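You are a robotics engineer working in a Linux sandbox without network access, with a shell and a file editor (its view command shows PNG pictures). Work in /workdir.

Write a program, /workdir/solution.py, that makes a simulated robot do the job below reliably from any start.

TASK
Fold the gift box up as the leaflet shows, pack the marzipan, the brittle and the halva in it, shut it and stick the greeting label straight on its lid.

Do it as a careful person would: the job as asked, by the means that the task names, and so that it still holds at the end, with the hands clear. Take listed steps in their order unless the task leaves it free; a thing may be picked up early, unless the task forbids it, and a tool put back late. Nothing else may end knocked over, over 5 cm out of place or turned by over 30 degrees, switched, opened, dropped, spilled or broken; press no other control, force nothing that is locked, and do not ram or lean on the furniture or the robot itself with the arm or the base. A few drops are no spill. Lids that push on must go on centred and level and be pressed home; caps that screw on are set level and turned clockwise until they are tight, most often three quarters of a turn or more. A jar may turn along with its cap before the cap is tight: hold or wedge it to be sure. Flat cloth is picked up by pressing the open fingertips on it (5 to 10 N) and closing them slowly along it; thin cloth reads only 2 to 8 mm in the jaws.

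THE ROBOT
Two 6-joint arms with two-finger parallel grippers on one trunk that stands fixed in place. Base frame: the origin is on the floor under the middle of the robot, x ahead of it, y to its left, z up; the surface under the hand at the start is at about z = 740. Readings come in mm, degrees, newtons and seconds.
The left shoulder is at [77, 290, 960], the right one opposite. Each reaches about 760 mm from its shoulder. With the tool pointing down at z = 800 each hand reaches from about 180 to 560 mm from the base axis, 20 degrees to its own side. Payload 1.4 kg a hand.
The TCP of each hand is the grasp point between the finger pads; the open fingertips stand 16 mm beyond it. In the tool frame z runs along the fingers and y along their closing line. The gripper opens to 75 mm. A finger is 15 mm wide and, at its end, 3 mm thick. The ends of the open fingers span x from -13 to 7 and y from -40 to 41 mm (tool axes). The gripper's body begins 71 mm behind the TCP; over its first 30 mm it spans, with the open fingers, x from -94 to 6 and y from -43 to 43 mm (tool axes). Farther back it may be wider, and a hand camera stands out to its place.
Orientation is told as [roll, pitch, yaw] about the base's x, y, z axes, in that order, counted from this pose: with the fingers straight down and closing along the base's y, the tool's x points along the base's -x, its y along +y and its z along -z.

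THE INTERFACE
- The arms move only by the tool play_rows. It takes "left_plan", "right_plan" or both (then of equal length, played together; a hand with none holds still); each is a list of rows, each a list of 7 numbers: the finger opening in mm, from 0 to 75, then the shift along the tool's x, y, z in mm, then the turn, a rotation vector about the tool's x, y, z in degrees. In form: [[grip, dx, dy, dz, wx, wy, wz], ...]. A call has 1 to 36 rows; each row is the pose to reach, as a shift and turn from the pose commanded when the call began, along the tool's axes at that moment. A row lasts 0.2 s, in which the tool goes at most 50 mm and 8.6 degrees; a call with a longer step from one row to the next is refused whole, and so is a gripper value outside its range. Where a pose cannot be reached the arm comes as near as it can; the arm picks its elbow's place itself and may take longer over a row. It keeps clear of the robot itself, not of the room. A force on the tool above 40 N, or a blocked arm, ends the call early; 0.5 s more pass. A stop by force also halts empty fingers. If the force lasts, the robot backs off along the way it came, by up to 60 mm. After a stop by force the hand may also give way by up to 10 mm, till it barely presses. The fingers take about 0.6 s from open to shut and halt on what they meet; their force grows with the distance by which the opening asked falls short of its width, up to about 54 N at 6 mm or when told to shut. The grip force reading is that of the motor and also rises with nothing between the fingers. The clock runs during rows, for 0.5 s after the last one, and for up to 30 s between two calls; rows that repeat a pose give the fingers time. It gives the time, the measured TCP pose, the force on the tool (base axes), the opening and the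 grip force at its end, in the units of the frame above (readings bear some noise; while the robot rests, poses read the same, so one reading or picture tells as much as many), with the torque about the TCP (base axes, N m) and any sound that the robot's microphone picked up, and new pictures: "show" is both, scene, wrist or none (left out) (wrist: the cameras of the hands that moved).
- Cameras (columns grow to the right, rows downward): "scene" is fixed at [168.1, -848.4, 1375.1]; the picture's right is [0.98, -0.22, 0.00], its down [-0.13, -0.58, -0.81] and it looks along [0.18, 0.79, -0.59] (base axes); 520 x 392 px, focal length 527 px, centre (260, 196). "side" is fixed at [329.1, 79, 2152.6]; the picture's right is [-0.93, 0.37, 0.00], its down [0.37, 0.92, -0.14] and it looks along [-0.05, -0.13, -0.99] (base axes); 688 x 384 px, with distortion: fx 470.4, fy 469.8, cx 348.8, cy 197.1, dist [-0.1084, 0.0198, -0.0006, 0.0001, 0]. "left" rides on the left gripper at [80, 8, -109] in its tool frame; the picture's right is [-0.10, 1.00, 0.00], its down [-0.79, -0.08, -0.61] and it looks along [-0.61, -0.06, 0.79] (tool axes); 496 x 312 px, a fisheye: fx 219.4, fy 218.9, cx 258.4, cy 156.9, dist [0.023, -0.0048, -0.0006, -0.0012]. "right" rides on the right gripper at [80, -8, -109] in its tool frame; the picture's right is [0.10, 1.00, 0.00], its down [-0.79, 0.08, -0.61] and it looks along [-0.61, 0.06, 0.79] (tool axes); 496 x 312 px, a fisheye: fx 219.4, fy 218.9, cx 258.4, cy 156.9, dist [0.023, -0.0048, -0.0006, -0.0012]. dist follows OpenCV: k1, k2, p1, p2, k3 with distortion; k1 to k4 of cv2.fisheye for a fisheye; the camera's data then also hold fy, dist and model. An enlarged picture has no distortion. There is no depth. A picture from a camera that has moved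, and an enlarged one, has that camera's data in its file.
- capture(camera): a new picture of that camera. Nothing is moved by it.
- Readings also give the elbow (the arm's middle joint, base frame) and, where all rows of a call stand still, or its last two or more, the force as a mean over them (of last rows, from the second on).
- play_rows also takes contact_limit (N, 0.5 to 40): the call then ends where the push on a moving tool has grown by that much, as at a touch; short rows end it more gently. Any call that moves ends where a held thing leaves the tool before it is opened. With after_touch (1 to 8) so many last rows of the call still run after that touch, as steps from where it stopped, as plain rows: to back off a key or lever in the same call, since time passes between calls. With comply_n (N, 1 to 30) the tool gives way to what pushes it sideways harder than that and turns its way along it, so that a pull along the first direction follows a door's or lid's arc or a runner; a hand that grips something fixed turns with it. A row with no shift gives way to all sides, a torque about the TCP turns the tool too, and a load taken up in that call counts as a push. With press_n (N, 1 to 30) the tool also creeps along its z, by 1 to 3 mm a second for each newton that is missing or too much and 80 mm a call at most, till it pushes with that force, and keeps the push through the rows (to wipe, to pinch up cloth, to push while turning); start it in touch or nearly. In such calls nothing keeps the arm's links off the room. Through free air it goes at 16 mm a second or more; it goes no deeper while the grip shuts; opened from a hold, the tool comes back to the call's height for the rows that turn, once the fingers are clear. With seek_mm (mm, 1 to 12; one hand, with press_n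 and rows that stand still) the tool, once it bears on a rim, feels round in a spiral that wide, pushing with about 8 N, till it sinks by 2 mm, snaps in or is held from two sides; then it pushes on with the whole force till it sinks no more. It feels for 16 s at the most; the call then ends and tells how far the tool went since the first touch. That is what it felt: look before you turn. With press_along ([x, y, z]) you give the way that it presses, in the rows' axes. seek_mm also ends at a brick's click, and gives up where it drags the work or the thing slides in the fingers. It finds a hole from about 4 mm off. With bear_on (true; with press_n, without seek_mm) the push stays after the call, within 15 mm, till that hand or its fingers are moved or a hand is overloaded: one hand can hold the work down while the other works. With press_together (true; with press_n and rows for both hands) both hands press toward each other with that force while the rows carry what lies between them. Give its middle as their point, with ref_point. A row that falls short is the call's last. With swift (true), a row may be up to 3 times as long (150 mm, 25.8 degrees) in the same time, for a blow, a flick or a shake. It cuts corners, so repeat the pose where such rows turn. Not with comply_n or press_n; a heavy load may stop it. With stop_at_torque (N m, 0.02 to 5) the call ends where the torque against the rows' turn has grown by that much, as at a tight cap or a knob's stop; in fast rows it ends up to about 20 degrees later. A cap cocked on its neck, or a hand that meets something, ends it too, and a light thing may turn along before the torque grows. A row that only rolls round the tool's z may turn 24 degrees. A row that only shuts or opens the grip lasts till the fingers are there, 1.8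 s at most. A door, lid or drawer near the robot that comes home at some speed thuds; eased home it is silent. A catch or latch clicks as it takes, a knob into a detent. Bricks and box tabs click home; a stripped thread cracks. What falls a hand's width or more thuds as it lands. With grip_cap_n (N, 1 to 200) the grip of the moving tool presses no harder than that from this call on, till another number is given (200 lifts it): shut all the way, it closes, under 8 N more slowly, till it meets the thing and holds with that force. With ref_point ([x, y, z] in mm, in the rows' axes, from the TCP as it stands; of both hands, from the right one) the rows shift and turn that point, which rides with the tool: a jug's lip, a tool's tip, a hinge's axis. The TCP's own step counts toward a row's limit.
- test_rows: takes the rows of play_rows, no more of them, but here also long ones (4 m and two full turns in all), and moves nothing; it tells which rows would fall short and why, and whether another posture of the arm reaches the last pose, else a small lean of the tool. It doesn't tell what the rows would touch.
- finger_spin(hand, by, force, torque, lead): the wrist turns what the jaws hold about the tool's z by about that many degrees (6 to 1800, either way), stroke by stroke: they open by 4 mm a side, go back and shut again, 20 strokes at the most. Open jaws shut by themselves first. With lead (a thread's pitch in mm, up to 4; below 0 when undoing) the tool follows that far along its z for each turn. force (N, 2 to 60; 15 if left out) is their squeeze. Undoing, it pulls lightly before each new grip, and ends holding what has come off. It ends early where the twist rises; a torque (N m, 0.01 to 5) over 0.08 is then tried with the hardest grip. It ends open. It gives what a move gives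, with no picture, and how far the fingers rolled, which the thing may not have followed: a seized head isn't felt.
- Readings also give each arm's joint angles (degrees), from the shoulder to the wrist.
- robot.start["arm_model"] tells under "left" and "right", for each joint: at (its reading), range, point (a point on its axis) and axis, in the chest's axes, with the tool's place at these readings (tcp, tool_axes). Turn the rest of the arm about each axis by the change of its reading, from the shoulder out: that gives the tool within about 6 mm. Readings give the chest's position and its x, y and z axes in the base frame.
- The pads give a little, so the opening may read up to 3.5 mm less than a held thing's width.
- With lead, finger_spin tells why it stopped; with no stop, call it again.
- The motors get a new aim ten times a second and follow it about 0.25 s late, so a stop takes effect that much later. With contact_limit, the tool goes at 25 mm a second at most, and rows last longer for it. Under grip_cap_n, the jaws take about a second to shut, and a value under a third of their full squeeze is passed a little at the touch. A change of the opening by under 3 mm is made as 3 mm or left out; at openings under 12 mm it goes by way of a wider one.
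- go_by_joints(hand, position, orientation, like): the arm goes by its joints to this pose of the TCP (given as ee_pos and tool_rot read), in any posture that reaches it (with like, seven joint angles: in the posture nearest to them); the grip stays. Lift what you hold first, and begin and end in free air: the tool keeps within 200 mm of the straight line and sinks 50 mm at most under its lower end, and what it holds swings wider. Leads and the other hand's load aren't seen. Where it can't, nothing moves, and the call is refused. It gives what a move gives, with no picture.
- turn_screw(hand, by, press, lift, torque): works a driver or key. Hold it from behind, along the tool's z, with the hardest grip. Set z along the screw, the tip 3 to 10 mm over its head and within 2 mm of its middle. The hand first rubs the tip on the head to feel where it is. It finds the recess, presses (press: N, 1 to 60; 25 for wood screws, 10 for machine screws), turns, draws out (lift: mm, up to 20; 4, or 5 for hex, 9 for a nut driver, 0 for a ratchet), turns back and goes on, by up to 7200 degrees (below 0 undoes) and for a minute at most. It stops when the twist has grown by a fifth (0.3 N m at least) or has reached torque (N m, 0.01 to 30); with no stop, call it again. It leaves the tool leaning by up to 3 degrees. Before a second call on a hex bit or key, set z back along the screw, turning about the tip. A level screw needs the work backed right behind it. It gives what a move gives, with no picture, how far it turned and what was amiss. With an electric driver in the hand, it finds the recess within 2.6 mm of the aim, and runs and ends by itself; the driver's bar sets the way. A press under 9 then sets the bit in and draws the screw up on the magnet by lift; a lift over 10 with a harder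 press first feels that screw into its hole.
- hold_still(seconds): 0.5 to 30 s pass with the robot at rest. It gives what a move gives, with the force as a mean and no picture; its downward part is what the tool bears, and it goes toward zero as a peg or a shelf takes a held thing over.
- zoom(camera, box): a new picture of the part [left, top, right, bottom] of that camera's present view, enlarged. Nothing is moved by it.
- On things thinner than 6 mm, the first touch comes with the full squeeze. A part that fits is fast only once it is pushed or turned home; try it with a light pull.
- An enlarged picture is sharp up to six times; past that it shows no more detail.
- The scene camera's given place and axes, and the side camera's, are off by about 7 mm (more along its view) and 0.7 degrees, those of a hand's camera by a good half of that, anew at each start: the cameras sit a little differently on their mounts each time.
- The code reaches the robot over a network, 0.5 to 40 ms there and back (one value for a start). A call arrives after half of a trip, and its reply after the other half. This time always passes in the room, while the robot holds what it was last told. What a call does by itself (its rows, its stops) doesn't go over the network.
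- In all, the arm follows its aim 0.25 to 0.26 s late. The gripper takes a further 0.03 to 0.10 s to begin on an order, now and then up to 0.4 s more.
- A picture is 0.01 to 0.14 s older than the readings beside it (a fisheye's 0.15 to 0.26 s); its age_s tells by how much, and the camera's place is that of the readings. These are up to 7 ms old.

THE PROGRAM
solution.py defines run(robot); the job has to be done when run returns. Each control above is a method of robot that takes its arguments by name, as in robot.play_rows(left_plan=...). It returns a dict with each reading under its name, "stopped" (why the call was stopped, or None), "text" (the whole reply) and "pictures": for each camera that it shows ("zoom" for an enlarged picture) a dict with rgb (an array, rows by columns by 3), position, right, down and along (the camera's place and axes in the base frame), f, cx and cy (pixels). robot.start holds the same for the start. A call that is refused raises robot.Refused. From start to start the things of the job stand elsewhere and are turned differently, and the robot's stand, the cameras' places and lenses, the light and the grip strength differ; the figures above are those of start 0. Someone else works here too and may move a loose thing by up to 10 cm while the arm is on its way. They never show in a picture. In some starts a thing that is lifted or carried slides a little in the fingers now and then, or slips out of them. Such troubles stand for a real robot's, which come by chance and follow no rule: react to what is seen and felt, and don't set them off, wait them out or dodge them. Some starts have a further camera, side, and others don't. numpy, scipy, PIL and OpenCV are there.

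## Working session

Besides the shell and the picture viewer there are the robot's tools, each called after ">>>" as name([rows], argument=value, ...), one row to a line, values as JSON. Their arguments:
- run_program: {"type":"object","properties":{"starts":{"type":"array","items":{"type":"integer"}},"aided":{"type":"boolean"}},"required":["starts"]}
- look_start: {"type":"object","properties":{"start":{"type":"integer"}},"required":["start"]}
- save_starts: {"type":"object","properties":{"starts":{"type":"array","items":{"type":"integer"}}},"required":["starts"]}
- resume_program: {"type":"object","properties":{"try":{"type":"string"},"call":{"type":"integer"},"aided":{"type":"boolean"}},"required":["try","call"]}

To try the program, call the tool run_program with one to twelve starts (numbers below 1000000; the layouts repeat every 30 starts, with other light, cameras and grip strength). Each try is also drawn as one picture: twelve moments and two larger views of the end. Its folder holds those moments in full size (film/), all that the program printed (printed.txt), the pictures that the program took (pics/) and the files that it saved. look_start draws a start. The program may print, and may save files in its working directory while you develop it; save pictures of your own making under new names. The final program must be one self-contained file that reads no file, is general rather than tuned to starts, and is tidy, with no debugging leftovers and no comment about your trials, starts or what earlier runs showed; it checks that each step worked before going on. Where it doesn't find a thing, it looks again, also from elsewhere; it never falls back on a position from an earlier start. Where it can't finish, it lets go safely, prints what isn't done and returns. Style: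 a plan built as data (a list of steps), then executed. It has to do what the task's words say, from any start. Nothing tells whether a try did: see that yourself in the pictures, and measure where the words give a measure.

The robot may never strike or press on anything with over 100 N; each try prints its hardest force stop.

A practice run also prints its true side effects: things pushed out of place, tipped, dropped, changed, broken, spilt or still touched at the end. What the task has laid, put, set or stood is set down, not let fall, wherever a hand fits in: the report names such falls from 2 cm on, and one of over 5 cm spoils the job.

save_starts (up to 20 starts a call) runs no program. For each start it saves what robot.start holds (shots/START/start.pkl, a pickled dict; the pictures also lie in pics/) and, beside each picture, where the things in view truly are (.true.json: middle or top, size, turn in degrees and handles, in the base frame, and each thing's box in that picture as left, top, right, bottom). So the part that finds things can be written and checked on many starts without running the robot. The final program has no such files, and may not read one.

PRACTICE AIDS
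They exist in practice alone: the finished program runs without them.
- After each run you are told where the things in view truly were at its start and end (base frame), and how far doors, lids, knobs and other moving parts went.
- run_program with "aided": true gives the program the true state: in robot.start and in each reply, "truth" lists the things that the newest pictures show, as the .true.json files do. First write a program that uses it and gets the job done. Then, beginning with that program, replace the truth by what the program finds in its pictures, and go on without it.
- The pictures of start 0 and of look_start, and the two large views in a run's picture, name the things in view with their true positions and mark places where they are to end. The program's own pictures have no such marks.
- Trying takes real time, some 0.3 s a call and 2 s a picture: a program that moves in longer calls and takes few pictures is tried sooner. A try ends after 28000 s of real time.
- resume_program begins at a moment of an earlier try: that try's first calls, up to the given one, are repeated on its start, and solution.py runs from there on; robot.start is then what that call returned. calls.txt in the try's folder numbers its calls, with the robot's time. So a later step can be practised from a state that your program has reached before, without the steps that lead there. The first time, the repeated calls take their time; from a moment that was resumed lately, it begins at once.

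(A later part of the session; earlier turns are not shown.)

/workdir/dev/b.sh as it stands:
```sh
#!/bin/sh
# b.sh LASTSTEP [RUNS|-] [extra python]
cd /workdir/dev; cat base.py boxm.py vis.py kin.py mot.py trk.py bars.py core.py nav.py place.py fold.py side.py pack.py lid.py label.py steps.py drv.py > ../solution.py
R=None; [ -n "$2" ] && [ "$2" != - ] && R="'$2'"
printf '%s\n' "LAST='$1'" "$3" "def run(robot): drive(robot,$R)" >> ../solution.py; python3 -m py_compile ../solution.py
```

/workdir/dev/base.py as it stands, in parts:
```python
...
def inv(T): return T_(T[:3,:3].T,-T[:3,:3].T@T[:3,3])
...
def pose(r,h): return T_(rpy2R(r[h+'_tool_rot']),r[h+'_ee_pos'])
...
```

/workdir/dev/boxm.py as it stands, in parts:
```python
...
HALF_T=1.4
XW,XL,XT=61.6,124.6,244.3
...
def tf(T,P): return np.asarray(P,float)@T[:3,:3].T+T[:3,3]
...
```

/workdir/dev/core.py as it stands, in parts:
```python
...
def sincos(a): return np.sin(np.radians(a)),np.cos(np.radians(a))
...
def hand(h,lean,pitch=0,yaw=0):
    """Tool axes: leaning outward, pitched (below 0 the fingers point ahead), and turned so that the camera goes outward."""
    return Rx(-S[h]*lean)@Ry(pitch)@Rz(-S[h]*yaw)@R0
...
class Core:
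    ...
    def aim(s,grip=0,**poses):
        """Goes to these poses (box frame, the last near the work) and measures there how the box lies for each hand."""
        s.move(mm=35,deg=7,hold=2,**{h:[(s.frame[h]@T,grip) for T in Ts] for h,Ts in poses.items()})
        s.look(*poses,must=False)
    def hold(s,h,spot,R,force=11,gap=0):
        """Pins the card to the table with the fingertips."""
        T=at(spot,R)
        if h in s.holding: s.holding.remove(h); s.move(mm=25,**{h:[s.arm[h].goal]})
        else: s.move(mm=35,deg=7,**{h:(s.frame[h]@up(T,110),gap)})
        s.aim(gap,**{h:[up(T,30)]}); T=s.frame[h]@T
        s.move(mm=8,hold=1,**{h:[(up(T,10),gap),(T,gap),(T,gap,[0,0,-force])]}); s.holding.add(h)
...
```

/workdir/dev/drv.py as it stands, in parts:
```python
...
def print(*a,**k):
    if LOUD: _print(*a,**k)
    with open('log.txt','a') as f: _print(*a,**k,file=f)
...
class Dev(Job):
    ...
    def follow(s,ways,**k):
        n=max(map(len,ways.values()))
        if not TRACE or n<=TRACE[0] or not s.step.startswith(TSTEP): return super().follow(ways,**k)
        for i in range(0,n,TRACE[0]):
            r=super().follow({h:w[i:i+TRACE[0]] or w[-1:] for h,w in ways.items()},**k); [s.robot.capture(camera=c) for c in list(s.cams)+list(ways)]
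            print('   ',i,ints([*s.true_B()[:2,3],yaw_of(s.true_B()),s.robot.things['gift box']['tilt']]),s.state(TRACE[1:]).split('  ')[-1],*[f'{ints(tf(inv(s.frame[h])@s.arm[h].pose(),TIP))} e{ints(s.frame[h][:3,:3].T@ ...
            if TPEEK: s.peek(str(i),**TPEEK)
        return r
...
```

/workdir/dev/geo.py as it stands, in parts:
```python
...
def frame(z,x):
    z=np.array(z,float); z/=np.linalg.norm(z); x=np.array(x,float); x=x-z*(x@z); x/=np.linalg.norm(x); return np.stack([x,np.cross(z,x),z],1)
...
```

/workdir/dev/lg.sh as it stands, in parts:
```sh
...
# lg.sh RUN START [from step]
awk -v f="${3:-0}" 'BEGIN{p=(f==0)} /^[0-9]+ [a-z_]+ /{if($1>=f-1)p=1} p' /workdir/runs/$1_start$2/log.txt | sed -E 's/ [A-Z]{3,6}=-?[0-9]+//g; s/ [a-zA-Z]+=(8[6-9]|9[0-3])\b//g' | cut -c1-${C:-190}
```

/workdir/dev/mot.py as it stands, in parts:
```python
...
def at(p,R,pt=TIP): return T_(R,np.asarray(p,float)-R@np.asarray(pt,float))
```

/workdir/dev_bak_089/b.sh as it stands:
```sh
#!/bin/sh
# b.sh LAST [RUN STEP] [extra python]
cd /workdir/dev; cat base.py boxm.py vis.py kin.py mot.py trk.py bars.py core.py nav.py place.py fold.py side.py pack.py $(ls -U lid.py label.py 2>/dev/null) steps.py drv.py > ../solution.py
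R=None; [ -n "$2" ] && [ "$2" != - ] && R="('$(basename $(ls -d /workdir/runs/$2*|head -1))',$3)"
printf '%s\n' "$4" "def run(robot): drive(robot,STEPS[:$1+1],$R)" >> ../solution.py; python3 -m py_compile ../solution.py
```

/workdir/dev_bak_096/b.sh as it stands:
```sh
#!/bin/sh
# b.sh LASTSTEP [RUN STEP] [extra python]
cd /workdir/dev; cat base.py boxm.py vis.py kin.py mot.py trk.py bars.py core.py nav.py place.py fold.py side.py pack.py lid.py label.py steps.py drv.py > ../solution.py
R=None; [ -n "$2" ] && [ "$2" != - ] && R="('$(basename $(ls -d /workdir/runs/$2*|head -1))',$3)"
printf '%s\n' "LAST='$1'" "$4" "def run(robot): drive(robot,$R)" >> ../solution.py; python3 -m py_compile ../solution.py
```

View /workdir/v/a.png

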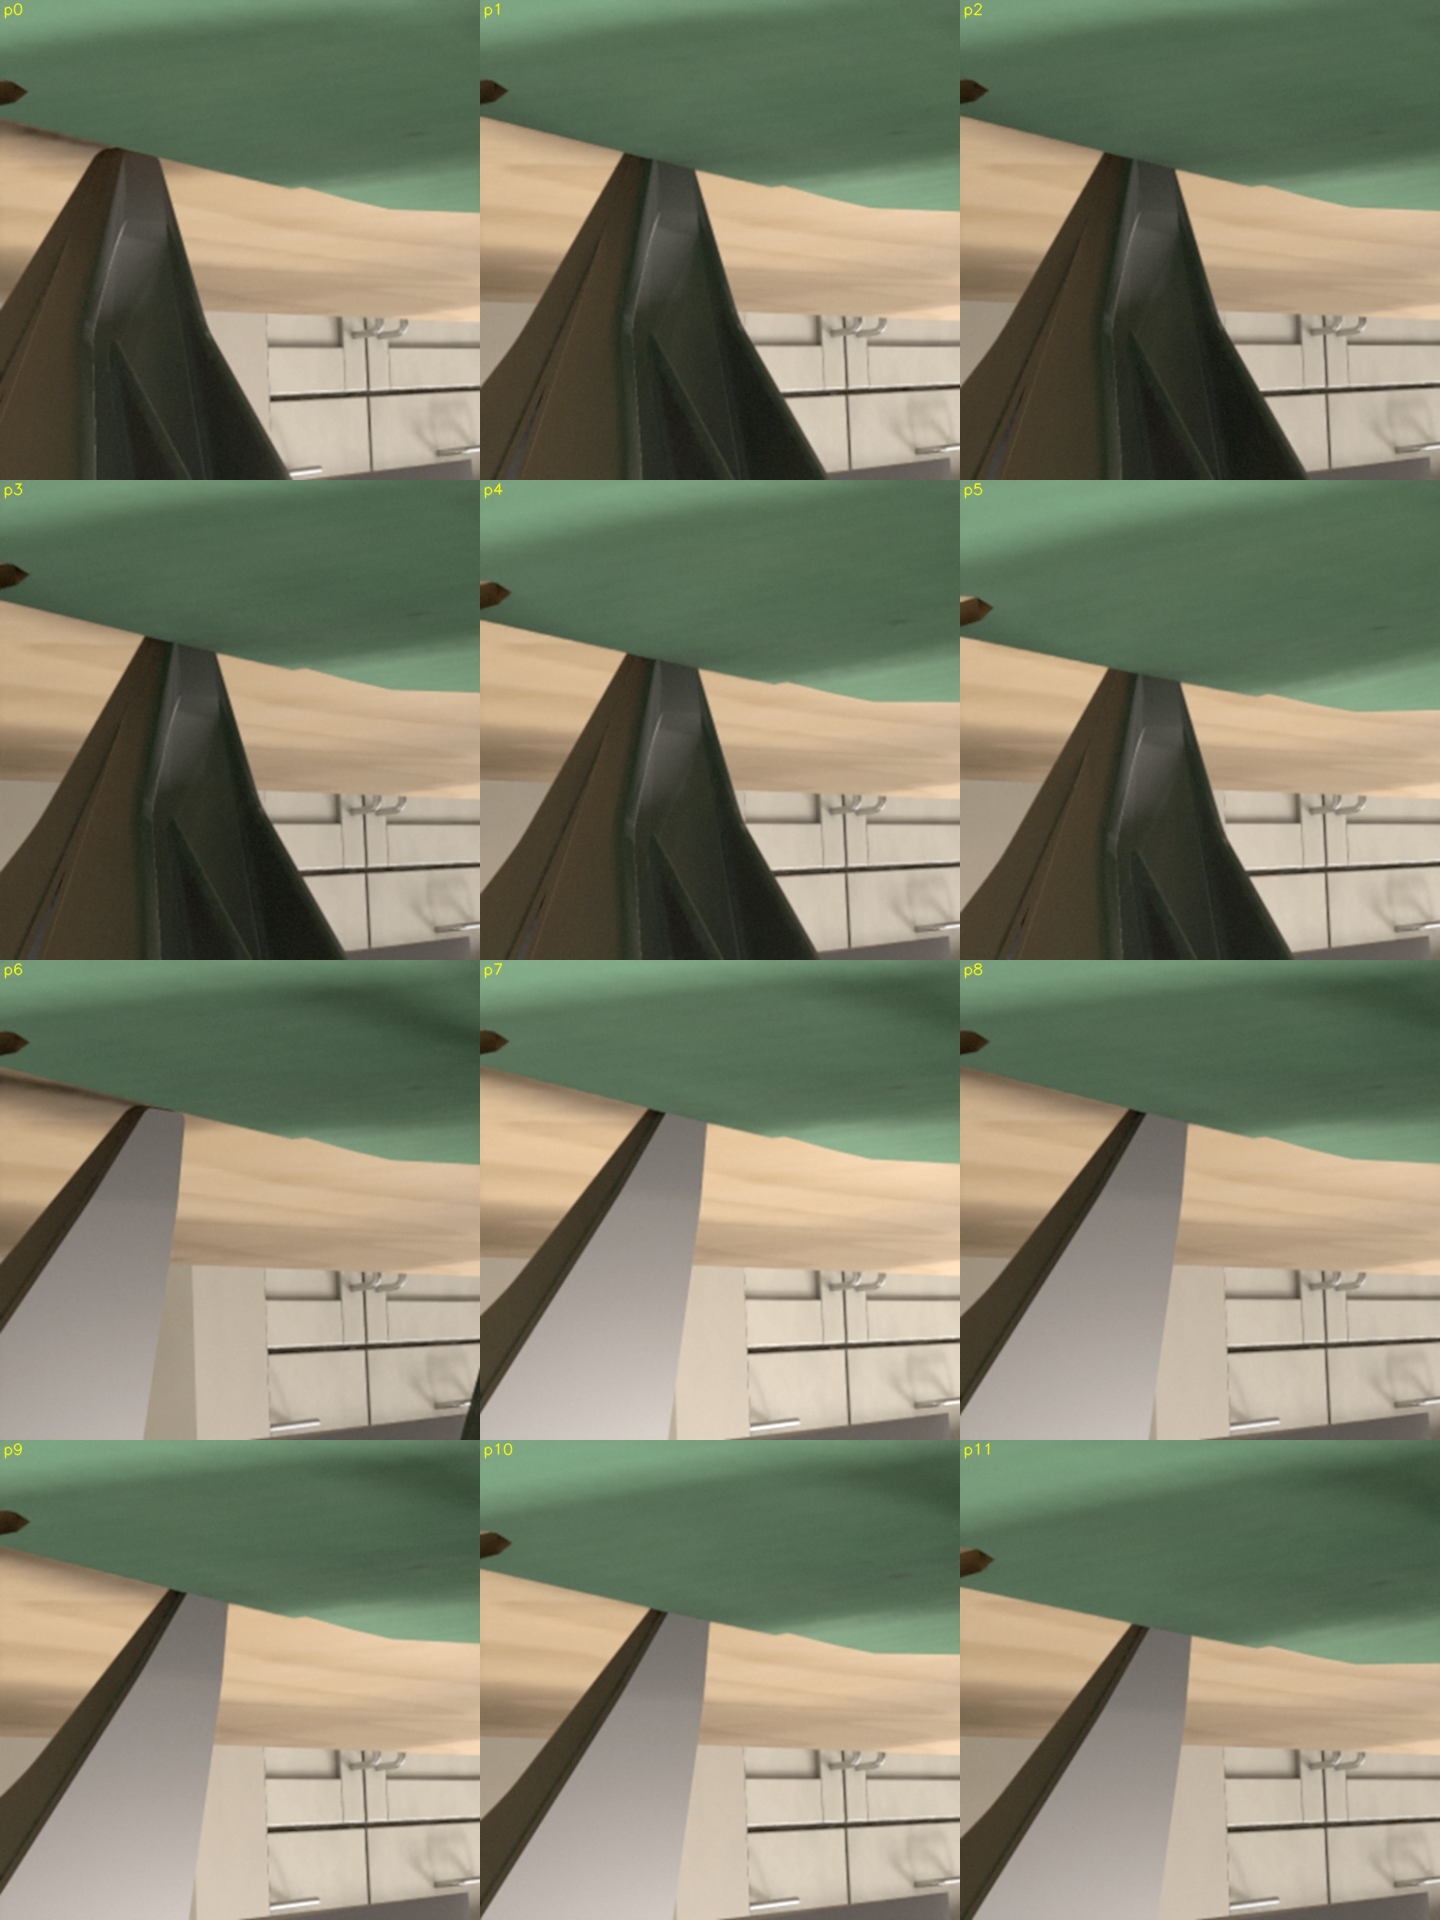

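```bash
cd /workdir; cat > dev/x1.py <<'E'
def lf(s):
    h='right'; s.hold('left',(25,24,HALF_T),hand('left',41,-5,90),17)
    def mk(gap,lean,yaw):
        c=[1,gap/2,15] if gap else [1,-3.3,15]
        return c,lambda r,z,f=0,fz=0,pitch=3,y=-62:(at([-XW-r,y,z],hand(h,lean,pitch,yaw),c),gap,[f,0,-fz])
    for gap,p0,N,mm,groups in VAR:
        c,pad=mk(gap,3,90); out=[]; s.aim(gap,right=[pad(72,28,0,0,p0)[0]]); P=4
        def tell():
            p=tf(inv(s.frame[h])@s.arm[h].pose(),c); s.robot.capture(camera=h); out.append(f"({p[0]:.1f},{p[2]-fl:.1f}|{s.robot.fresh.get('front',-1):.1f})")
        s.follow({h:[pad(68,12,0,0,p0),pad(68,-1.5,0,0,p0),pad(68,-1.5,1,P,p0)]},hold=1); fl=max(-3,tf(inv(s.frame[h])@s.arm[h].pose(),c)[2])
        s.follow({h:[pad(66,fl,4,P,p0),pad(61.4,fl,N,P,p0),pad(61.4,fl,N,P,p0),pad(61.4,fl,N-1,0,p0)]},mm=4,hold=2); tell()
        for g in groups: s.follow({h:[pad(62.4*sincos(a)[1]-1,fl+62.4*sincos(a)[0],N-1,0,p0) for a in g]},mm=mm); tell()
        s.follow({h:[pad(64,20,0,0,p0),pad(74,20,0,0,p0)]})
        print(gap,p0,N,mm,*out)
    raise Finished
Dev.lift_front=lf
ST=[(a,) for a in (2,4,6,8,10,12,14)]
VAR=((60,-8,7,6,ST),(0,3,7,6,ST),(60,-8,7,1,[(7,),(14,)]),(60,-8,7,2.5,[(7,),(14,)]),(60,-8,7,6,[(5,10)]),(60,-8,7,6,[(2,),(7,12)]),(60,-8,4,1,[(7,),(14,)]),(0,3,7,1,[(7,),(14,)]))
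E
dev/b.sh lift_front 114 "$(cat dev/x1.py)"
```

```text
(no output)
```

>>> resume_program(try="114_start2", call=74, aided=true)

```text
start 2: the program ran to its end; ended at 234 s after 102 calls; force stops 0; side effects: eid box is still touched; picture: runs/122_start2/film.png
truly, at the start (base frame, mm): gift box middle [274.0, 2.0, 741.0], turned -118.0 degrees; marzipan middle [409.0, 416.0, 757.0], turned -167.0 degrees; gift box inside top [278.0, 1.0, 743.0], turned -118.0 degrees; brittle middle [433.0, 337.0, 756.0], turned -163.0 degrees; halva middle [457.0, 259.0, 757.0], turned -159.0 degrees; greeting label middle [330.0, -393.0, 815.0], turned -87.0 degrees; gift box right outer wall middle [214.0, -113.0, 741.0], turned to 0.0 degrees (shut 90.0, open 0.0); gift box back wall middle [357.0, -41.0, 741.0], turned to -0.0 degrees (shut 90.0, open 0.0); gift box right back ear middle [298.0, -149.0, 741.0], turned to 0.0 degrees (shut 90.0, open 0.0); gift box front wall middle [192.0, 46.0, 741.0], turned to 0.0 degrees (shut 90.0, open 0.0); gift box right wall top middle [197.0, -144.0, 741.0], turned to 0.0 degrees (shut 90.0, open 0.0); gift box right front ear middle [136.0, -63.0, 741.0], turned to -0.0 degrees (shut 90.0, open 0.0); gift box right inner wall middle [181.0, -174.0, 741.0], turned to 0.0 degrees (shut 90.0, open 0.0); gift box left inner wall middle [367.0, 179.0, 741.0], turned to 0.0 degrees (shut 90.0, open 0.0); gift box left front ear middle [250.0, 153.0, 741.0], turned to -0.0 degrees (shut 90.0, open 0.0); gift box left outer wall middle [335.0, 117.0, 741.0], turned to 0.0 degrees (shut 90.0, open 0.0)
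truly, at the end (base frame, mm): gift box middle [402.0, -71.0, 741.0], turned -95.0 degrees; marzipan middle [409.0, 416.0, 757.0], turned -167.0 degrees; gift box inside top [406.0, -71.0, 743.0], turned -95.0 degrees; brittle middle [433.0, 337.0, 756.0], turned -163.0 degrees; halva middle [457.0, 259.0, 757.0], turned -159.0 degrees; greeting label middle [330.0, -393.0, 815.0], turned -87.0 degrees; gift box back wall middle [469.0, -77.0, 772.0], turned to 78.2 degrees (shut 90.0, open 0.0); gift box right front ear middle [299.0, -185.0, 742.0], turned to 0.9 degrees (shut 90.0, open 0.0); gift box front wall middle [309.0, -63.0, 741.0], turned to 0.0 degrees (shut 90.0, open 0.0); gift box left back ear middle [475.0, 44.0, 772.0], turned to 12.3 degrees (shut 90.0, open 0.0); gift box left outer wall middle [414.0, 58.0, 742.0], turned to 0.3 degrees (shut 90.0, open 0.0); gift box lid middle [488.0, -79.0, 862.0], turned to -0.0 degrees (shut 90.0, open 0.0); gift box left wall top middle [417.0, 93.0, 742.0], turned to 0.1 degrees (shut 90.0, open 0.0); gift box left lid wing middle [498.0, 31.0, 863.0], turned to 0.1 degrees (shut 90.0, open 0.0); gift box left front ear middle [322.0, 59.0, 742.0], turned to 1.0 degrees (shut 90.0, open 0.0); gift box right outer wall middle [390.0, -201.0, 742.0], turned to 0.1 degrees (shut 90.0, open 0.0)
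truly, parts that move: gift box right outer wall turns from 90 (shut) to 0 (open) degrees: 0 at the start, 0 to 0.1 on the way, 0.1 at the end; gift box back wall turns from 90 (shut) to 0 (open) degrees: -0 at the start, -0 to 79.2 on the way, 78.2 at the end; gift box right back ear turns from 90 (shut) to 0 (open) degrees: 0 at the start, 0 to 4.3 on the way, 4.3 at the end; gift box front wall turns from 90 (shut) to 0 (open) degrees: 0 at the start, 0 to 11.2 on the way, 0 at the end; gift box right wall top turns from 90 (shut) to 0 (open) degrees: 0 at the start, 0 to 1 on the way, 0.9 at the end; gift box right front ear turns from 90 (shut) to 0 (open) degrees: -0 at the start, -0 to 1 on the way, 0.9 at the end; gift box right inner wall turns from 90 (shut) to 0 (open) degrees: 0 at the start, 0 to 1.1 on the way, 1.1 at the end; gift box left inner wall turns from 90 (shut) to 0 (open) degrees: 0 at the start, 0 to 0.1 on the way, 0.1 at the end
END 7lift_front 176 []
```

```bash
cd /workdir; for r in 122; do cat runs/${r}_*/log.txt | cut -c1-200; done
```

```text
60 -8 7 6 (-122.6,-0.1|1.1) (-121.8,0.2|1.8) (-121.4,1.3|2.8) (-121.4,4.2|5.7) (-121.3,5.5|6.9) (-121.1,7.2|8.1) (-120.8,8.5|9.5) (-120.8,10.9|11.2)
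0 3 7 6 (-119.4,0.0|-0.0) (-118.6,0.0|0.3) (-118.8,2.4|2.2) (-118.7,4.4|3.9) (-118.5,5.9|5.5) (-118.3,7.7|7.0) (-118.0,9.0|8.2) (-93.6,21.3|0.1)
60 -8 7 1 (-122.6,0.1|0.0) (-121.5,4.5|4.5) (-86.7,25.1|0.1)
60 -8 7 2.5 (-120.7,0.3|0.1) (-120.4,4.8|4.7) (-86.7,25.8|0.2)
60 -8 7 6 (-121.2,0.1|0.2) (-120.4,7.6|7.6)
60 -8 7 6 (-121.7,0.0|0.1) (-121.0,-0.2|0.3) (-120.7,8.7|8.0)
60 -8 4 1 (-121.9,-0.0|0.1) (-107.8,10.8|1.3) (-105.4,17.2|1.3)
0 3 7 1 (-120.1,0.2|1.2) (-119.1,4.8|5.7) (-118.2,10.6|10.5)
```

```bash
cd /workdir; cat > dev/x1.py <<'E'
def lf(s):
    h='right'; s.hold('left',(25,24,HALF_T),hand('left',41,-5,90),19)
    def mk(gap,lean,yaw):
        c=[1,gap/2,15] if gap else [1,-3.3,15]
        return c,lambda r,z,f=0,fz=0,pitch=3,y=-62:(at([-XW-r,y,z],hand(h,lean,pitch,yaw),c),gap,[f,0,-fz])
    for gap,lean,yaw,ps,N,P in VAR:
        c,pad=mk(gap,lean,yaw); out=[]; p0=ps[0]; s.aim(gap,right=[pad(72,28,0,0,p0)[0]])
        def tell():
            p=tf(inv(s.frame[h])@s.arm[h].pose(),c); s.robot.capture(camera=h); out.append(f"({p[0]:.1f},{p[2]-fl:.1f}|{s.robot.fresh.get('front',-1):.1f})")
        s.follow({h:[pad(68,12,0,0,p0),pad(68,-1.5,0,0,p0),pad(68,-1.5,1,3,p0)]},hold=1); fl=max(-3,tf(inv(s.frame[h])@s.arm[h].pose(),c)[2])
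        s.follow({h:[pad(66,fl,4,3,p0),pad(61.4,fl,6,3,p0),pad(61.4,fl,N,P,p0),pad(61.4,fl,N,P,p0),pad(61.4,fl,N-1,0,p0)]},mm=4,hold=2); tell()
        for a,p in zip((6,12,17),ps[1:]): s.follow({h:[pad(62.4*sincos(a)[1]-1,fl+62.4*sincos(a)[0],N-1,0,p)]},mm=2,deg=2); tell()
        s.follow({h:[pad(64,20,0,0,p),pad(74,20,0,0,p0)]})
        print(gap,lean,yaw,ps,N,P,*out)
    raise Finished
Dev.lift_front=lf
VAR=((60,3,90,(-8,-8,-8,-8),7,4),(60,3,90,(-8,-14,-20,-25),7,4),(60,3,90,(-20,-20,-20,-20),7,3),(0,3,90,(3,-6,-14,-20),7,4),(0,3,90,(12,3,-6,-14),7,4),(60,3,90,(-8,-8,-8,-8),7,8),(60,14,70,(-8,-8,-8,-8),7,5),(60,3,90,(-8,-8,-8,-8),10,4),(0,3,90,(3,3,3,3),10,4))
E
dev/b.sh lift_front 114 "$(cat dev/x1.py)"
```

```text
(no output)
```

>>> resume_program(try="114_start2", call=74, aided=true)

```text
start 2: the program ran to its end; ended at 255 s after 112 calls; force stops 0; side effects: eid box is still touched; picture: runs/123_start2/film.png
truly, at the start (base frame, mm): gift box middle [274.0, 2.0, 741.0], turned -118.0 degrees; marzipan middle [409.0, 416.0, 757.0], turned -167.0 degrees; gift box inside top [278.0, 1.0, 743.0], turned -118.0 degrees; brittle middle [433.0, 337.0, 756.0], turned -163.0 degrees; halva middle [457.0, 259.0, 757.0], turned -159.0 degrees; greeting label middle [330.0, -393.0, 815.0], turned -87.0 degrees; gift box right outer wall middle [214.0, -113.0, 741.0], turned to 0.0 degrees (shut 90.0, open 0.0); gift box back wall middle [357.0, -41.0, 741.0], turned to -0.0 degrees (shut 90.0, open 0.0); gift box right back ear middle [298.0, -149.0, 741.0], turned to 0.0 degrees (shut 90.0, open 0.0); gift box front wall middle [192.0, 46.0, 741.0], turned to 0.0 degrees (shut 90.0, open 0.0); gift box right wall top middle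 [197.0, -144.0, 741.0], turned to 0.0 degrees (shut 90.0, open 0.0); gift box right front ear middle [136.0, -63.0, 741.0], turned to -0.0 degrees (shut 90.0, open 0.0); gift box right inner wall middle [181.0, -174.0, 741.0], turned to 0.0 degrees (shut 90.0, open 0.0); gift box left inner wall middle [367.0, 179.0, 741.0], turned to 0.0 degrees (shut 90.0, open 0.0); gift box left front ear middle [250.0, 153.0, 741.0], turned to -0.0 degrees (shut 90.0, open 0.0); gift box left outer wall middle [335.0, 117.0, 741.0], turned to 0.0 degrees (shut 90.0, open 0.0)
truly, at the end (base frame, mm): gift box middle [405.0, -73.0, 741.0], turned -94.0 degrees; marzipan middle [409.0, 416.0, 757.0], turned -167.0 degrees; gift box inside top [409.0, -73.0, 743.0], turned -94.0 degrees; brittle middle [433.0, 337.0, 756.0], turned -163.0 degrees; halva middle [457.0, 259.0, 757.0], turned -159.0 degrees; greeting label middle [330.0, -393.0, 815.0], turned -87.0 degrees; gift box back wall middle [473.0, -77.0, 772.0], turned to 77.9 degrees (shut 90.0, open 0.0); gift box right front ear middle [306.0, -189.0, 742.0], turned to 0.9 degrees (shut 90.0, open 0.0); gift box front wall middle [312.0, -67.0, 742.0], turned to 0.0 degrees (shut 90.0, open 0.0); gift box left back ear middle [474.0, 45.0, 772.0], turned to 12.3 degrees (shut 90.0, open 0.0); gift box left outer wall middle [413.0, 57.0, 742.0], turned to 0.5 degrees (shut 90.0, open 0.0); gift box lid middle [492.0, -78.0, 862.0], turned to -0.0 degrees (shut 90.0, open 0.0); gift box left wall top middle [415.0, 92.0, 742.0], turned to 0.1 degrees (shut 90.0, open 0.0); gift box left lid wing middle [499.0, 32.0, 863.0], turned to 0.1 degrees (shut 90.0, open 0.0); gift box left front ear middle [321.0, 55.0, 742.0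], turned to 1.1 degrees (shut 90.0, open 0.0); gift box right outer wall middle [397.0, -203.0, 742.0], turned to 0.1 degrees (shut 90.0, open 0.0)
truly, parts that move: gift box right outer wall turns from 90 (shut) to 0 (open) degrees: 0 at the start, 0 to 0.1 on the way, 0.1 at the end; gift box back wall turns from 90 (shut) to 0 (open) degrees: -0 at the start, -0 to 79.2 on the way, 77.9 at the end; gift box right back ear turns from 90 (shut) to 0 (open) degrees: 0 at the start, 0 to 4.4 on the way, 4.4 at the end; gift box front wall turns from 90 (shut) to 0 (open) degrees: 0 at the start, 0 to 13.9 on the way, 0 at the end; gift box right wall top turns from 90 (shut) to 0 (open) degrees: 0 at the start, 0 to 1 on the way, 0.9 at the end; gift box right front ear turns from 90 (shut) to 0 (open) degrees: -0 at the start, -0 to 1 on the way, 0.9 at the end; gift box right inner wall turns from 90 (shut) to 0 (open) degrees: 0 at the start, 0 to 1.1 on the way, 1.1 at the end; gift box left inner wall turns from 90 (shut) to 0 (open) degrees: 0 at the start, 0 to 0.1 on the way, 0.1 at the end
END 7lift_front 186 []
```

```bash
cd /workdir; for r in 123; do cat runs/${r}_*/log.txt | cut -c1-200; done
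```

```text
60 3 90 (-8, -8, -8, -8) 7 4 (-123.5,-0.1|1.1) (-122.9,4.0|5.3) (-121.4,8.6|9.4) (-119.9,13.5|13.9)
60 3 90 (-8, -14, -20, -25) 7 4 (-122.4,-0.0|0.0) (-121.9,4.7|4.3) (-88.8,25.3|0.8) (-90.6,31.0|0.8)
60 3 90 (-20, -20, -20, -20) 7 3 (-124.2,0.1|0.7) (-123.4,4.8|5.2) (-89.4,26.8|0.1) (-87.7,29.8|0.1)
0 3 90 (3, -6, -14, -20) 7 4 (-119.4,-0.3|0.1) (-104.6,10.1|0.9) (-89.2,25.3|0.9) (-93.4,31.0|0.9)
0 3 90 (12, 3, -6, -14) 7 4 (-120.5,0.1|1.0) (-119.4,4.7|5.0) (-84.2,23.7|0.3) (-87.5,30.9|0.3)
60 3 90 (-8, -8, -8, -8) 7 8 (-124.1,0.1|0.2) (-123.1,3.1|3.4) (-122.0,8.9|8.5) (-86.6,26.1|0.0)
60 14 70 (-8, -8, -8, -8) 7 5 (-120.3,2.0|-0.0) (-79.7,18.5|0.0) (-75.6,26.4|0.0) (-74.0,31.0|0.0)
60 3 90 (-8, -8, -8, -8) 10 4 (-120.1,0.1|0.2) (-119.4,4.3|4.4) (-83.1,20.8|0.5) (-82.2,22.7|0.5)
0 3 90 (3, 3, 3, 3) 10 4 (-118.1,0.3|0.5) (-117.2,4.0|4.1) (-65.5,29.8|0.0) (-59.3,31.8|0.0)
```

```bash
cd /workdir; cat dev/side.py; cat dev/boxm.py | head -40; grep -h -A3 "lift_side\|did not rise" runs/112_start{1,3,5}/log.txt | grep -v "^--" | sed -E 's/ [A-Z]{3,6}=-?[0-9]+//g; s/ [a-zA-Z]+=(7[0-9]|8[0-9]|9[0-3])\b//g' | cut -c1-130 | head -40
```

```text
ROOT=(YTOP+YIN)/2
def on_flap(h,outer,fold,r=42,off=0):
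    """Distance from the middle and height of a spot on the outside of a side flap's inner wall, r from its crease."""
    p=tf(frames(side_angles('outer'+LR[h],outer,fold))['inner'+LR[h]],[0,S[h]*(YIN+r),-HALF_T-off])
    return abs(p[1]),p[2]
class Sides(Fold):
    def lift_side(s,h):
        """Prises up a side flap's edge, then takes hold of it and raises the flap, while the other hand pins the base."""
        def pad(u,z,f=0,fz=0,lean=14,pitch=0,gap=40): return at([-8,S[h]*u,z],hand(h,lean,pitch),[1,S[h]*gap/2,15]),gap,[0,-S[h]*f,-fz]
        def grip(outer,gap=0,f=0): return pad(YW+68*sincos(outer)[1]+2+gap/4,68*sincos(outer)[0]+32,f,0,0,-25,gap)
        if h in s.holding: s.let_go(h); s.home(h)
        if OTHER[h] not in s.holding: s.hold(OTHER[h],(-7,-S[h]*42,HALF_T),Rz(-S[h]*12)@hand(OTHER[h],26,0,90),16,56)
        _,out,high=np.abs(tf(frames(s.ang)['inner'+LR[h]],[0,S[h]*YEDGE,0]))
        if high>42:
            start=s.ang['outer'+LR[h]]; out=max(out,YW+68*sincos(start)[1])+14
            s.aim(50,**{h:[pad(out,z,0,0,0,-25,50)[0] for z in (170,high+25)]}); s.follow({h:[pad(out,68*sincos(start)[0]+30,0,0,0,-25,50),grip(start,30)]})
        else:
            start=0; s.aim(40,**{h:[pad(240,110)[0],pad(240,30)[0]]})
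            s.follow({h:[pad(240,12),pad(240,-1.5),pad(240,-1.5,0,4)]},hold=1); floor=max(-3,tf(inv(s.frame[h])@s.arm[h].pose(),[1,S[h]*20,15])[2])
            s.expect(floor<8,'the finger does not get down beside the flap')
            way=[pad(ROOT+r,floor+z,f,fz,np.interp(a,(8,30,45,68),(14,28,28,14))) for a,r,z,f,fz in prising(63.7,0,7,68)]
            s.follow({h:way+[pad(ROOT+18,44,1,0,10,-12),pad(ROOT+6,42,1,0,6,-24),pad(ROOT-8,40,1,0,0,-25,30)]},mm=6); s.wait(2)
        s.follow({h:[grip(start,14),grip(start)]},hold=2,kw=dict(grip_cap_n=20)); s.gripping('the side flap',h)
        s.follow({h:[grip(a,0,a/40) for a in np.linspace(start,90,7)[1:]]}); s.wait(3); rose=np.linalg.norm(s.bot.err(h))<20
        s.follow({h:[grip(70),grip(52),grip(52,36),grip(52,36),(up(grip(52,36)[0],55),36),pad(205,135,0,0,10,-25,20)]},mm=18,kw=dict(grip_cap_n=200))
        s.expect(rose,'the side flap did not rise'); s.ang.update(side_angles('outer'+LR[h],42,15)); s.bot.heard.clear()
    def hold_side_wall(s,h):
        """Takes the box by a finished side wall and holds it down on the table."""
        if h in s.holding: return
        T=at([-12,S[h]*95,30],hand(h,0,-27)); s.aim(40,**{h:[up(T,110),up(T,60)]})
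        s.follow({h:[(T,40),(T,0)]},hold=2,kw=dict(grip_cap_n=30)); s.gripping('the side wall',h)
        s.follow({h:[(T,0,[0,0,-13])]},hold=1); s.holding.add(h)
    def hold_back_wall(s,h):
        """Takes this side's back ear and sets it down on the base, so that the back wall stands upright."""
        def grip(wall): return frames({'back':wall})['back']@inv(frames({'back':90})['back'])@at([20,S[h]*97,20],hand(h,0,-36))
        s.let_go(h); first=grip(s.ang['back']); s.aim(40,**{h:[back_off(first,110),back_off(first,65)]})
        s.follow({h:[(first,40),(first,0)]},hold=2,kw=dict(grip_cap_n=25)); s.gripping('the ear',h)
        s.follow({h:[(grip(80),0),(grip(90),0),(grip(90),0,[0,0,-7])]},hold=1); s.holding.add(h); s.ang['back']=90
    def jaws(s,h,upper,lower,force=(0,0),x=-4):
        """A waypoint with the two fingertips at these places (distance from the middle, height), pushing inward and down."""
        out,rise=lower[0]-upper[0],upper[1]-lower[1]; gap=np.hypot(out,rise)
        return at([x,S[h]*upper[0],upper[1]],hand(h,np.degrees(np.arctan2(rise,out)),-27),[1,-S[h]*gap/2,15]),gap,[0,-S[h]*force[0],-force[1]]
    def roll_side(s,h):
        """Stands a side's outer wall up with the lower finger, and folds the inner wall over the ears with the upper."""
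        def cradle(outer,fold,height,off=0):
            upper=on_flap(h,outer,fold,42,off); return s.jaws(h,upper,(max(YW+4,upper[0]+40),height))
        way=[s.jaws(h,*k) for k in (((208,130),(222,127)),((208,70),(222,67)),((180,72),(200,62)),((150,78),(184,52)))]
        way+=[cradle(*k) for k in ((56,28,50),(72,28,46),(86,28,43))]
        way+=[s.jaws(h,*k) for k in (((68,80),(101,38),(0,1)),((64,64),(100,30),(0,2)),((59,46),(101,22),(0,2)),((58,30),(101,17),(0,2)),((66,17),(101,14),(0,2)),((76,13),(101,13),(0,3)))]
        T=at([-4,S[h]*95,13],hand(h,0,-27))
        s.follow({h:way},mm=7); s.follow({h:[(T,16,[0,0,-3]),(T,0,[0,0,-3])]},hold=6); s.wait(2); print('   gap',s.arm[h].gap)
        if not 6<s.arm[h].gap<13: raise Trouble('the side wall is not folded over the ears')
        s.ang.update({'outer'+LR[h]:90,'top'+LR[h]:67,'inner'+LR[h]:113,'earF'+LR[h]:90,'earB'+LR[h]:90})
    def lock_side(s,h):
        """Turns the hand so that one finger keeps the inner wall over its slots while the other presses on its top, till the tabs click."""
        def straddle(turn,gap,z,out=0,down=0):
            lean,pitch,x=(np.interp(turn,(0,15,55,83),k) for k in ((0,0,-2,-3),(-32,-40,-40,-30),(-14,-16,-18,-12)))
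            return at([x,S[h]*90.8,z],hand(h,lean,pitch,turn),[6,-S[h]*gap/2,15]),gap,[0,S[h]*out,-down]
        o=OTHER[h]; low=s.arm[h].goal; high=s.frame[h]@at([-9,S[h]*95.3,42],hand(h,0,-32))
        s.move(mm=8,hold=3,**{h:[(low,14),(low,14),(high,14),(high,0)]}); s.move(**{h:(high,0,[0,0,-4])}); s.holding.add(h); s.let_go(o)
        s.hold(o,(-30,S[o]*96,65.5) if o in s.locked else (-10,S[o]*135,HALF_T),hand(o,30,-20),16)
        s.frame[h]=s.frame[h]@planar(0,tf(inv(s.frame[h])@s.arm[h].pose(),TIP)[1]-S[h]*95.3,0); s.holding={o}
        s.follow({h:[straddle(0,11,42),straddle(0,11,42),straddle(0,30,42,2),straddle(15,50,42,3)]+[straddle(a,66,42,3) for a in (35,55,70,83)]+[straddle(83,66,34,3)]},hold=1)
        s.follow({h:[straddle(83,66,33,3,9)]},hold=3)
        for force in (15,19,23,27,30):
            if s.bot.heard.count('click')<2: s.bot.press(h,force); print('   press',force,ints(s.bot.r[h+'_wrist_force']),ints(s.frame[h][:3,:3].T@s.bot.err(h)))
        s.wait(.5); s.expect('click' in s.bot.heard,'the tabs did not click'); T=planar(0,-S[h]*8,0)@straddle(83,66,40)[0]
        s.locked.add(h); s.ang.update({'top'+LR[h]:85,'inner'+LR[h]:95,'front':88,'back':88})
        s.follow({h:[straddle(83,66,35),(T,66),(up(back_off(T,50),50),66)]},mm=15); s.let_go(o); s.survey()
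# ---- the blank, flat, in the box frame: x to the lid, y to the left, z up from the card's middle plane
HALF_T=1.4
XW,XL,XT=61.6,124.6,244.3
YW,YTOP,YIN,YEDGE,YEAR,YWING=98.35,161.3,168.0,228.3,95.0,87.1
def mir(pts,sx=1,sy=1):
    p=np.array(pts,float)*[sx,sy]
    return p if sx*sy>0 else p[::-1]
def sym(pts):
    p=np.array(pts,float); return np.vstack([p,(p*[1,-1])[::-1]])
EAR=[(64.5,95),(121.7,95),(119.4,127),(105.8,151.8),(68.5,151.8),(64.5,148)]
WING=[(126.5,87.1),(237.2,87.1),(218.3,140.6),(178.3,140.6),(161.3,131.4),(146.3,119.7),(138.3,111.8),(132,103),(128,95)]
PANELS={}
def add(name,parent,piv,axis,poly):
    poly=np.array(poly,float)
    if np.sum(poly[:,0]*np.roll(poly[:,1],-1)-poly[:,1]*np.roll(poly[:,0],-1))<0: poly=poly[::-1]
    PANELS[name]=dict(parent=parent,piv=np.r_[piv,0.],axis=np.r_[axis,0.],poly=poly)
add('base',None,(0,0),(1,0),sym([(-XW,YW),(XW,YW)]))
add('front','base',(-XW,0),(0,1),sym([(-XW,YEAR),(-124,YEAR),(-124,10),(-117,7),(-114,2)]))
add('back','base',(XW,0),(0,-1),sym([(XW,YEAR),(XL,YEAR)]))
add('lid','back',(XL,0),(0,-1),sym([(XL,YWING),(XT,YWING)]))
add('tuck','lid',(XT,0),(0,-1),sym([(XT,82.5),(283,82.3),(291.5,78.6),(297.2,71.4),(300.6,62)]))
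for s,n in ((1,'L'),(-1,'R')):
    add('outer'+n,'base',(0,s*YW),(s,0),mir([(-62.5,YW),(62.5,YW),(62.5,YTOP),(-62.5,YTOP)],1,s))
    add('top'+n,'outer'+n,(0,s*YTOP),(s,0),mir([(-58,YTOP),(58,YTOP),(58,YIN),(-58,YIN)],1,s))
    add('inner'+n,'top'+n,(0,s*YIN),(s,0),mir([(-58,YIN),(58,YIN),(55.3,228.3),(-55.3,228.3)],1,s))
    add('earF'+n,'front',(0,s*YEAR),(s,0),mir(EAR,-1,s))
    add('earB'+n,'back',(0,s*YEAR),(s,0),mir(EAR,1,s))
    add('wing'+n,'lid',(0,s*YWING),(s,0),mir(WING,1,s))
def frames(ang):
    F={}
    for n,p in PANELS.items():
        if p['parent'] is None: F[n]=np.eye(4); continue
        R=rv(p['axis']*ang.get(n,0.))
        F[n]=F[p['parent']]@T_(R,p['piv']-R@p['piv'])
    return F
def tf(T,P): return np.asarray(P,float)@T[:3,:3].T+T[:3,3]
def flat_outline(step=4.):
    pts,nrm=[],[]
    polys=[p['poly'].astype(np.float32) for p in PANELS.values()]
    for poly in polys:
14 lift_side right @ 182 413,-7,2,0 innerR=6 topR=29
15 hold_back_wall left @ 187 413,-9,3,0 innerR=6 topR=29
   gap 8.3
16 roll_side right @ 191 414,-6,4,0 innerR=121 topR=58
lift the left side flap: the side flap did not rise
  look#30 lr 950 0.82 d-9,-0,-0 innerL=48(16)
21 recover @ 235 417,-23,5,0 innerL=16 topL=13
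22 slide_box left @ 235 417,-23,5,0 innerL=16 topL=13
24 lift_side left @ 249 417,-24,5,0 innerL=13 innerR=94
25 hold_side_wall right @ 249 417,-24,5,0 innerL=13 innerR=94
   gap 23.2
roll the left side over the ears: the side wall is not folded over the ears
14 lift_side right @ 189 394,-73,22,0 back=69 earFR=94 outerR=45 topR=34
  look#30 l 480 0.80 d-3,-12,-2 topR=7(34)
15 hold_back_wall left @ 194 392,-73,23,0 topR=34
   gap 8.4
lift the left side flap: the side flap did not rise
  look#38 lr 833 0.70 d-2,-8,-3 innerL=48(6)
21 recover @ 253 372,-103,2,0 innerL=6 innerR=100 topL=26
  look#39 r 469 0.71 d1,-7,-2 innerL=48(6)
lift the right side flap: the side flap did not rise
  look#28 lr 1402 0.82 d9,-2,-1 innerR=0(27) outerR=38(20)
15 recover @ 197 390,36,-19,0 innerR=27 outerR=20 topR=8
  look#29 l 649 0.84 d11,-3,-1 innerR=0(27)
24 lift_side left @ 269 357,-45,0,1 innerL=6 topL=34
25 hold_side_wall right @ 269 357,-45,0,1 innerL=6 topL=34
   gap 8.4
26 roll_side left @ 273 358,-46,0,0 innerL=108 innerR=94
```

```bash
cd /workdir; cat > dev/x1.py <<'E'
def lf(s):
    h='right'; s.hold('left',(25,45,HALF_T),hand('left',41,-5,90),17)
    def mk(gap,lean,yaw):
        c=[1,gap/2,15] if gap else [1,-3.3,15]
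        return c,lambda r,z,f=0,fz=0,pitch=3,y=-66:(at([-XW-r,y,z],hand(h,lean,pitch,yaw),c),gap,[f,0,-fz])
    for gap,lean,yaw,p0,N in VAR:
        c,pad=mk(gap,lean,yaw); out=[]; s.aim(gap,right=[pad(72,28,0,0,p0)[0]])
        def tell():
            p=tf(inv(s.frame[h])@s.arm[h].pose(),c); s.robot.capture(camera=h); out.append(f"({p[0]:.1f},{p[2]-fl:.1f}|{s.robot.fresh.get('front',-1):.1f})")
        s.follow({h:[pad(68,12,0,0,p0),pad(68,-1.5,0,0,p0),pad(68,-1.5,1,3,p0)]},hold=1); fl=max(-3,tf(inv(s.frame[h])@s.arm[h].pose(),c)[2])
        s.follow({h:[pad(66,fl,4,3,p0),pad(61.4,fl,N,3,p0),pad(61.4,fl,N,3,p0),pad(61.4,fl,N,0,p0)]},mm=4,hold=2); tell()
        for a in (7,12,17): s.follow({h:[pad(62.4*sincos(a)[1]-1,fl+62.4*sincos(a)[0],N,0,p0)]},mm=3); tell()
        s.follow({h:[pad(74,20,0,0,p0),pad(45,20,0,0,p0),pad(45,0,0,2,p0),pad(45,20,0,0,p0),pad(74,20,0,0,p0)]})
        print(gap,lean,yaw,p0,N,*out)
    raise Finished
Dev.lift_front=lf
VAR=((40,0,90,-12,6),(40,-3,90,-12,6),(40,-6,90,-12,6),(40,0,85,-12,6),(40,0,95,-12,6),(40,-4,96,-12,6),(40,3,86,-12,6),(60,0,90,-5,6),(40,0,90,-12,4.5))
E
dev/b.sh lift_front 114 "$(cat dev/x1.py)"
```

```text
(no output)
```

>>> resume_program(try="114_start2", call=74, aided=true)

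```text
start 2: the program ran to its end; ended at 253 s after 112 calls; force stops 0; side effects: eid box is still touched; picture: runs/124_start2/film.png
truly, at the start (base frame, mm): gift box middle [274.0, 2.0, 741.0], turned -118.0 degrees; marzipan middle [409.0, 416.0, 757.0], turned -167.0 degrees; gift box inside top [278.0, 1.0, 743.0], turned -118.0 degrees; brittle middle [433.0, 337.0, 756.0], turned -163.0 degrees; halva middle [457.0, 259.0, 757.0], turned -159.0 degrees; greeting label middle [330.0, -393.0, 815.0], turned -87.0 degrees; gift box right outer wall middle [214.0, -113.0, 741.0], turned to 0.0 degrees (shut 90.0, open 0.0); gift box back wall middle [357.0, -41.0, 741.0], turned to -0.0 degrees (shut 90.0, open 0.0); gift box right back ear middle [298.0, -149.0, 741.0], turned to 0.0 degrees (shut 90.0, open 0.0); gift box front wall middle [192.0, 46.0, 741.0], turned to 0.0 degrees (shut 90.0, open 0.0); gift box right wall top middle [197.0, -144.0, 741.0], turned to 0.0 degrees (shut 90.0, open 0.0); gift box right front ear middle [136.0, -63.0, 741.0], turned to -0.0 degrees (shut 90.0, open 0.0); gift box right inner wall middle [181.0, -174.0, 741.0], turned to 0.0 degrees (shut 90.0, open 0.0); gift box left inner wall middle [367.0, 179.0, 741.0], turned to 0.0 degrees (shut 90.0, open 0.0); gift box left front ear middle [250.0, 153.0, 741.0], turned to -0.0 degrees (shut 90.0, open 0.0); gift box left outer wall middle [335.0, 117.0, 741.0], turned to 0.0 degrees (shut 90.0, open 0.0)
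truly, at the end (base frame, mm): gift box middle [417.0, -77.0, 741.0], turned -86.0 degrees; marzipan middle [409.0, 416.0, 757.0], turned -167.0 degrees; gift box inside top [421.0, -77.0, 743.0], turned -86.0 degrees; brittle middle [433.0, 337.0, 756.0], turned -163.0 degrees; halva middle [457.0, 259.0, 757.0], turned -159.0 degrees; greeting label middle [330.0, -393.0, 815.0], turned -87.0 degrees; gift box right front ear middle [333.0, -205.0, 742.0], turned to 0.8 degrees (shut 90.0, open 0.0); gift box back wall middle [486.0, -73.0, 772.0], turned to 76.2 degrees (shut 90.0, open 0.0); gift box left back ear middle [472.0, 48.0, 772.0], turned to 12.3 degrees (shut 90.0, open 0.0); gift box left outer wall middle [408.0, 53.0, 742.0], turned to 0.2 degrees (shut 90.0, open 0.0); gift box front wall middle [324.0, -83.0, 742.0], turned to 0.0 degrees (shut 90.0, open 0.0); gift box left wall top middle [406.0, 87.0, 742.0], turned to 0.1 degrees (shut 90.0, open 0.0); gift box left front ear middle [317.0, 39.0, 742.0], turned to 1.0 degrees (shut 90.0, open 0.0); gift box left lid wing middle [500.0, 39.0, 862.0], turned to 0.1 degrees (shut 90.0, open 0.0); gift box lid middle [507.0, -71.0, 861.0], turned to -0.0 degrees (shut 90.0, open 0.0); gift box right outer wall middle [425.0, -207.0, 742.0], turned to 0.3 degrees (shut 90.0, open 0.0)
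truly, parts that move: gift box right outer wall turns from 90 (shut) to 0 (open) degrees: 0 at the start, 0 to 0.7 on the way, 0.3 at the end; gift box back wall turns from 90 (shut) to 0 (open) degrees: -0 at the start, -0 to 79.2 on the way, 76.2 at the end; gift box right back ear turns from 90 (shut) to 0 (open) degrees: 0 at the start, 0 to 4.3 on the way, 4.3 at the end; gift box front wall turns from 90 (shut) to 0 (open) degrees: 0 at the start, 0 to 9.6 on the way, 0 at the end; gift box right wall top turns from 90 (shut) to 0 (open) degrees: 0 at the start, 0 to 1 on the way, 0.4 at the end; gift box right front ear turns from 90 (shut) to 0 (open) degrees: -0 at the start, -0 to 1 on the way, 0.8 at the end; gift box right inner wall turns from 90 (shut) to 0 (open) degrees: 0 at the start, 0 to 1.1 on the way, 1.1 at the end; gift box left inner wall turns from 90 (shut) to 0 (open) degrees: 0 at the start, 0 to 0.1 on the way, 0 at the end
END 7lift_front 186 []
```

```bash
cd /workdir; for r in 124; do cat runs/${r}_*/log.txt | cut -c1-140; done
```

```text
40 0 90 -12 6 (-121.8,0.0|1.0) (-120.5,5.3|6.5) (-119.7,9.4|9.6) (-88.4,27.2|0.0)
40 -3 90 -12 6 (-120.1,0.2|0.0) (-119.6,4.6|4.5) (-89.9,24.3|0.5) (-91.4,24.6|0.5)
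40 -6 90 -12 6 (-121.0,0.2|-0.0) (-119.7,5.1|4.9) (-91.5,23.4|0.4) (-89.0,24.8|0.4)
40 0 85 -12 6 (-120.6,0.4|0.0) (-90.0,18.3|0.9) (-85.8,22.4|0.9) (-85.9,26.6|0.9)
40 0 95 -12 6 (-119.4,0.6|0.1) (-88.9,19.5|0.0) (-88.2,22.6|0.0) (-87.3,28.9|0.0)
40 -4 96 -12 6 (-114.1,1.0|0.0) (-91.1,16.5|0.0) (-88.9,21.3|0.0) (-87.5,27.4|0.0)
40 3 86 -12 6 (-118.7,0.7|0.0) (-81.7,22.5|0.0) (-82.0,23.7|0.0) (-80.5,30.3|0.0)
60 0 90 -5 6 (-120.0,-0.0|-0.0) (-119.3,4.8|5.0) (-82.7,22.5|0.4) (-76.9,25.1|0.4)
40 0 90 -12 4.5 (-122.8,0.1|0.1) (-122.5,5.1|5.2) (-88.4,26.0|0.5) (-88.5,28.0|0.5)
```

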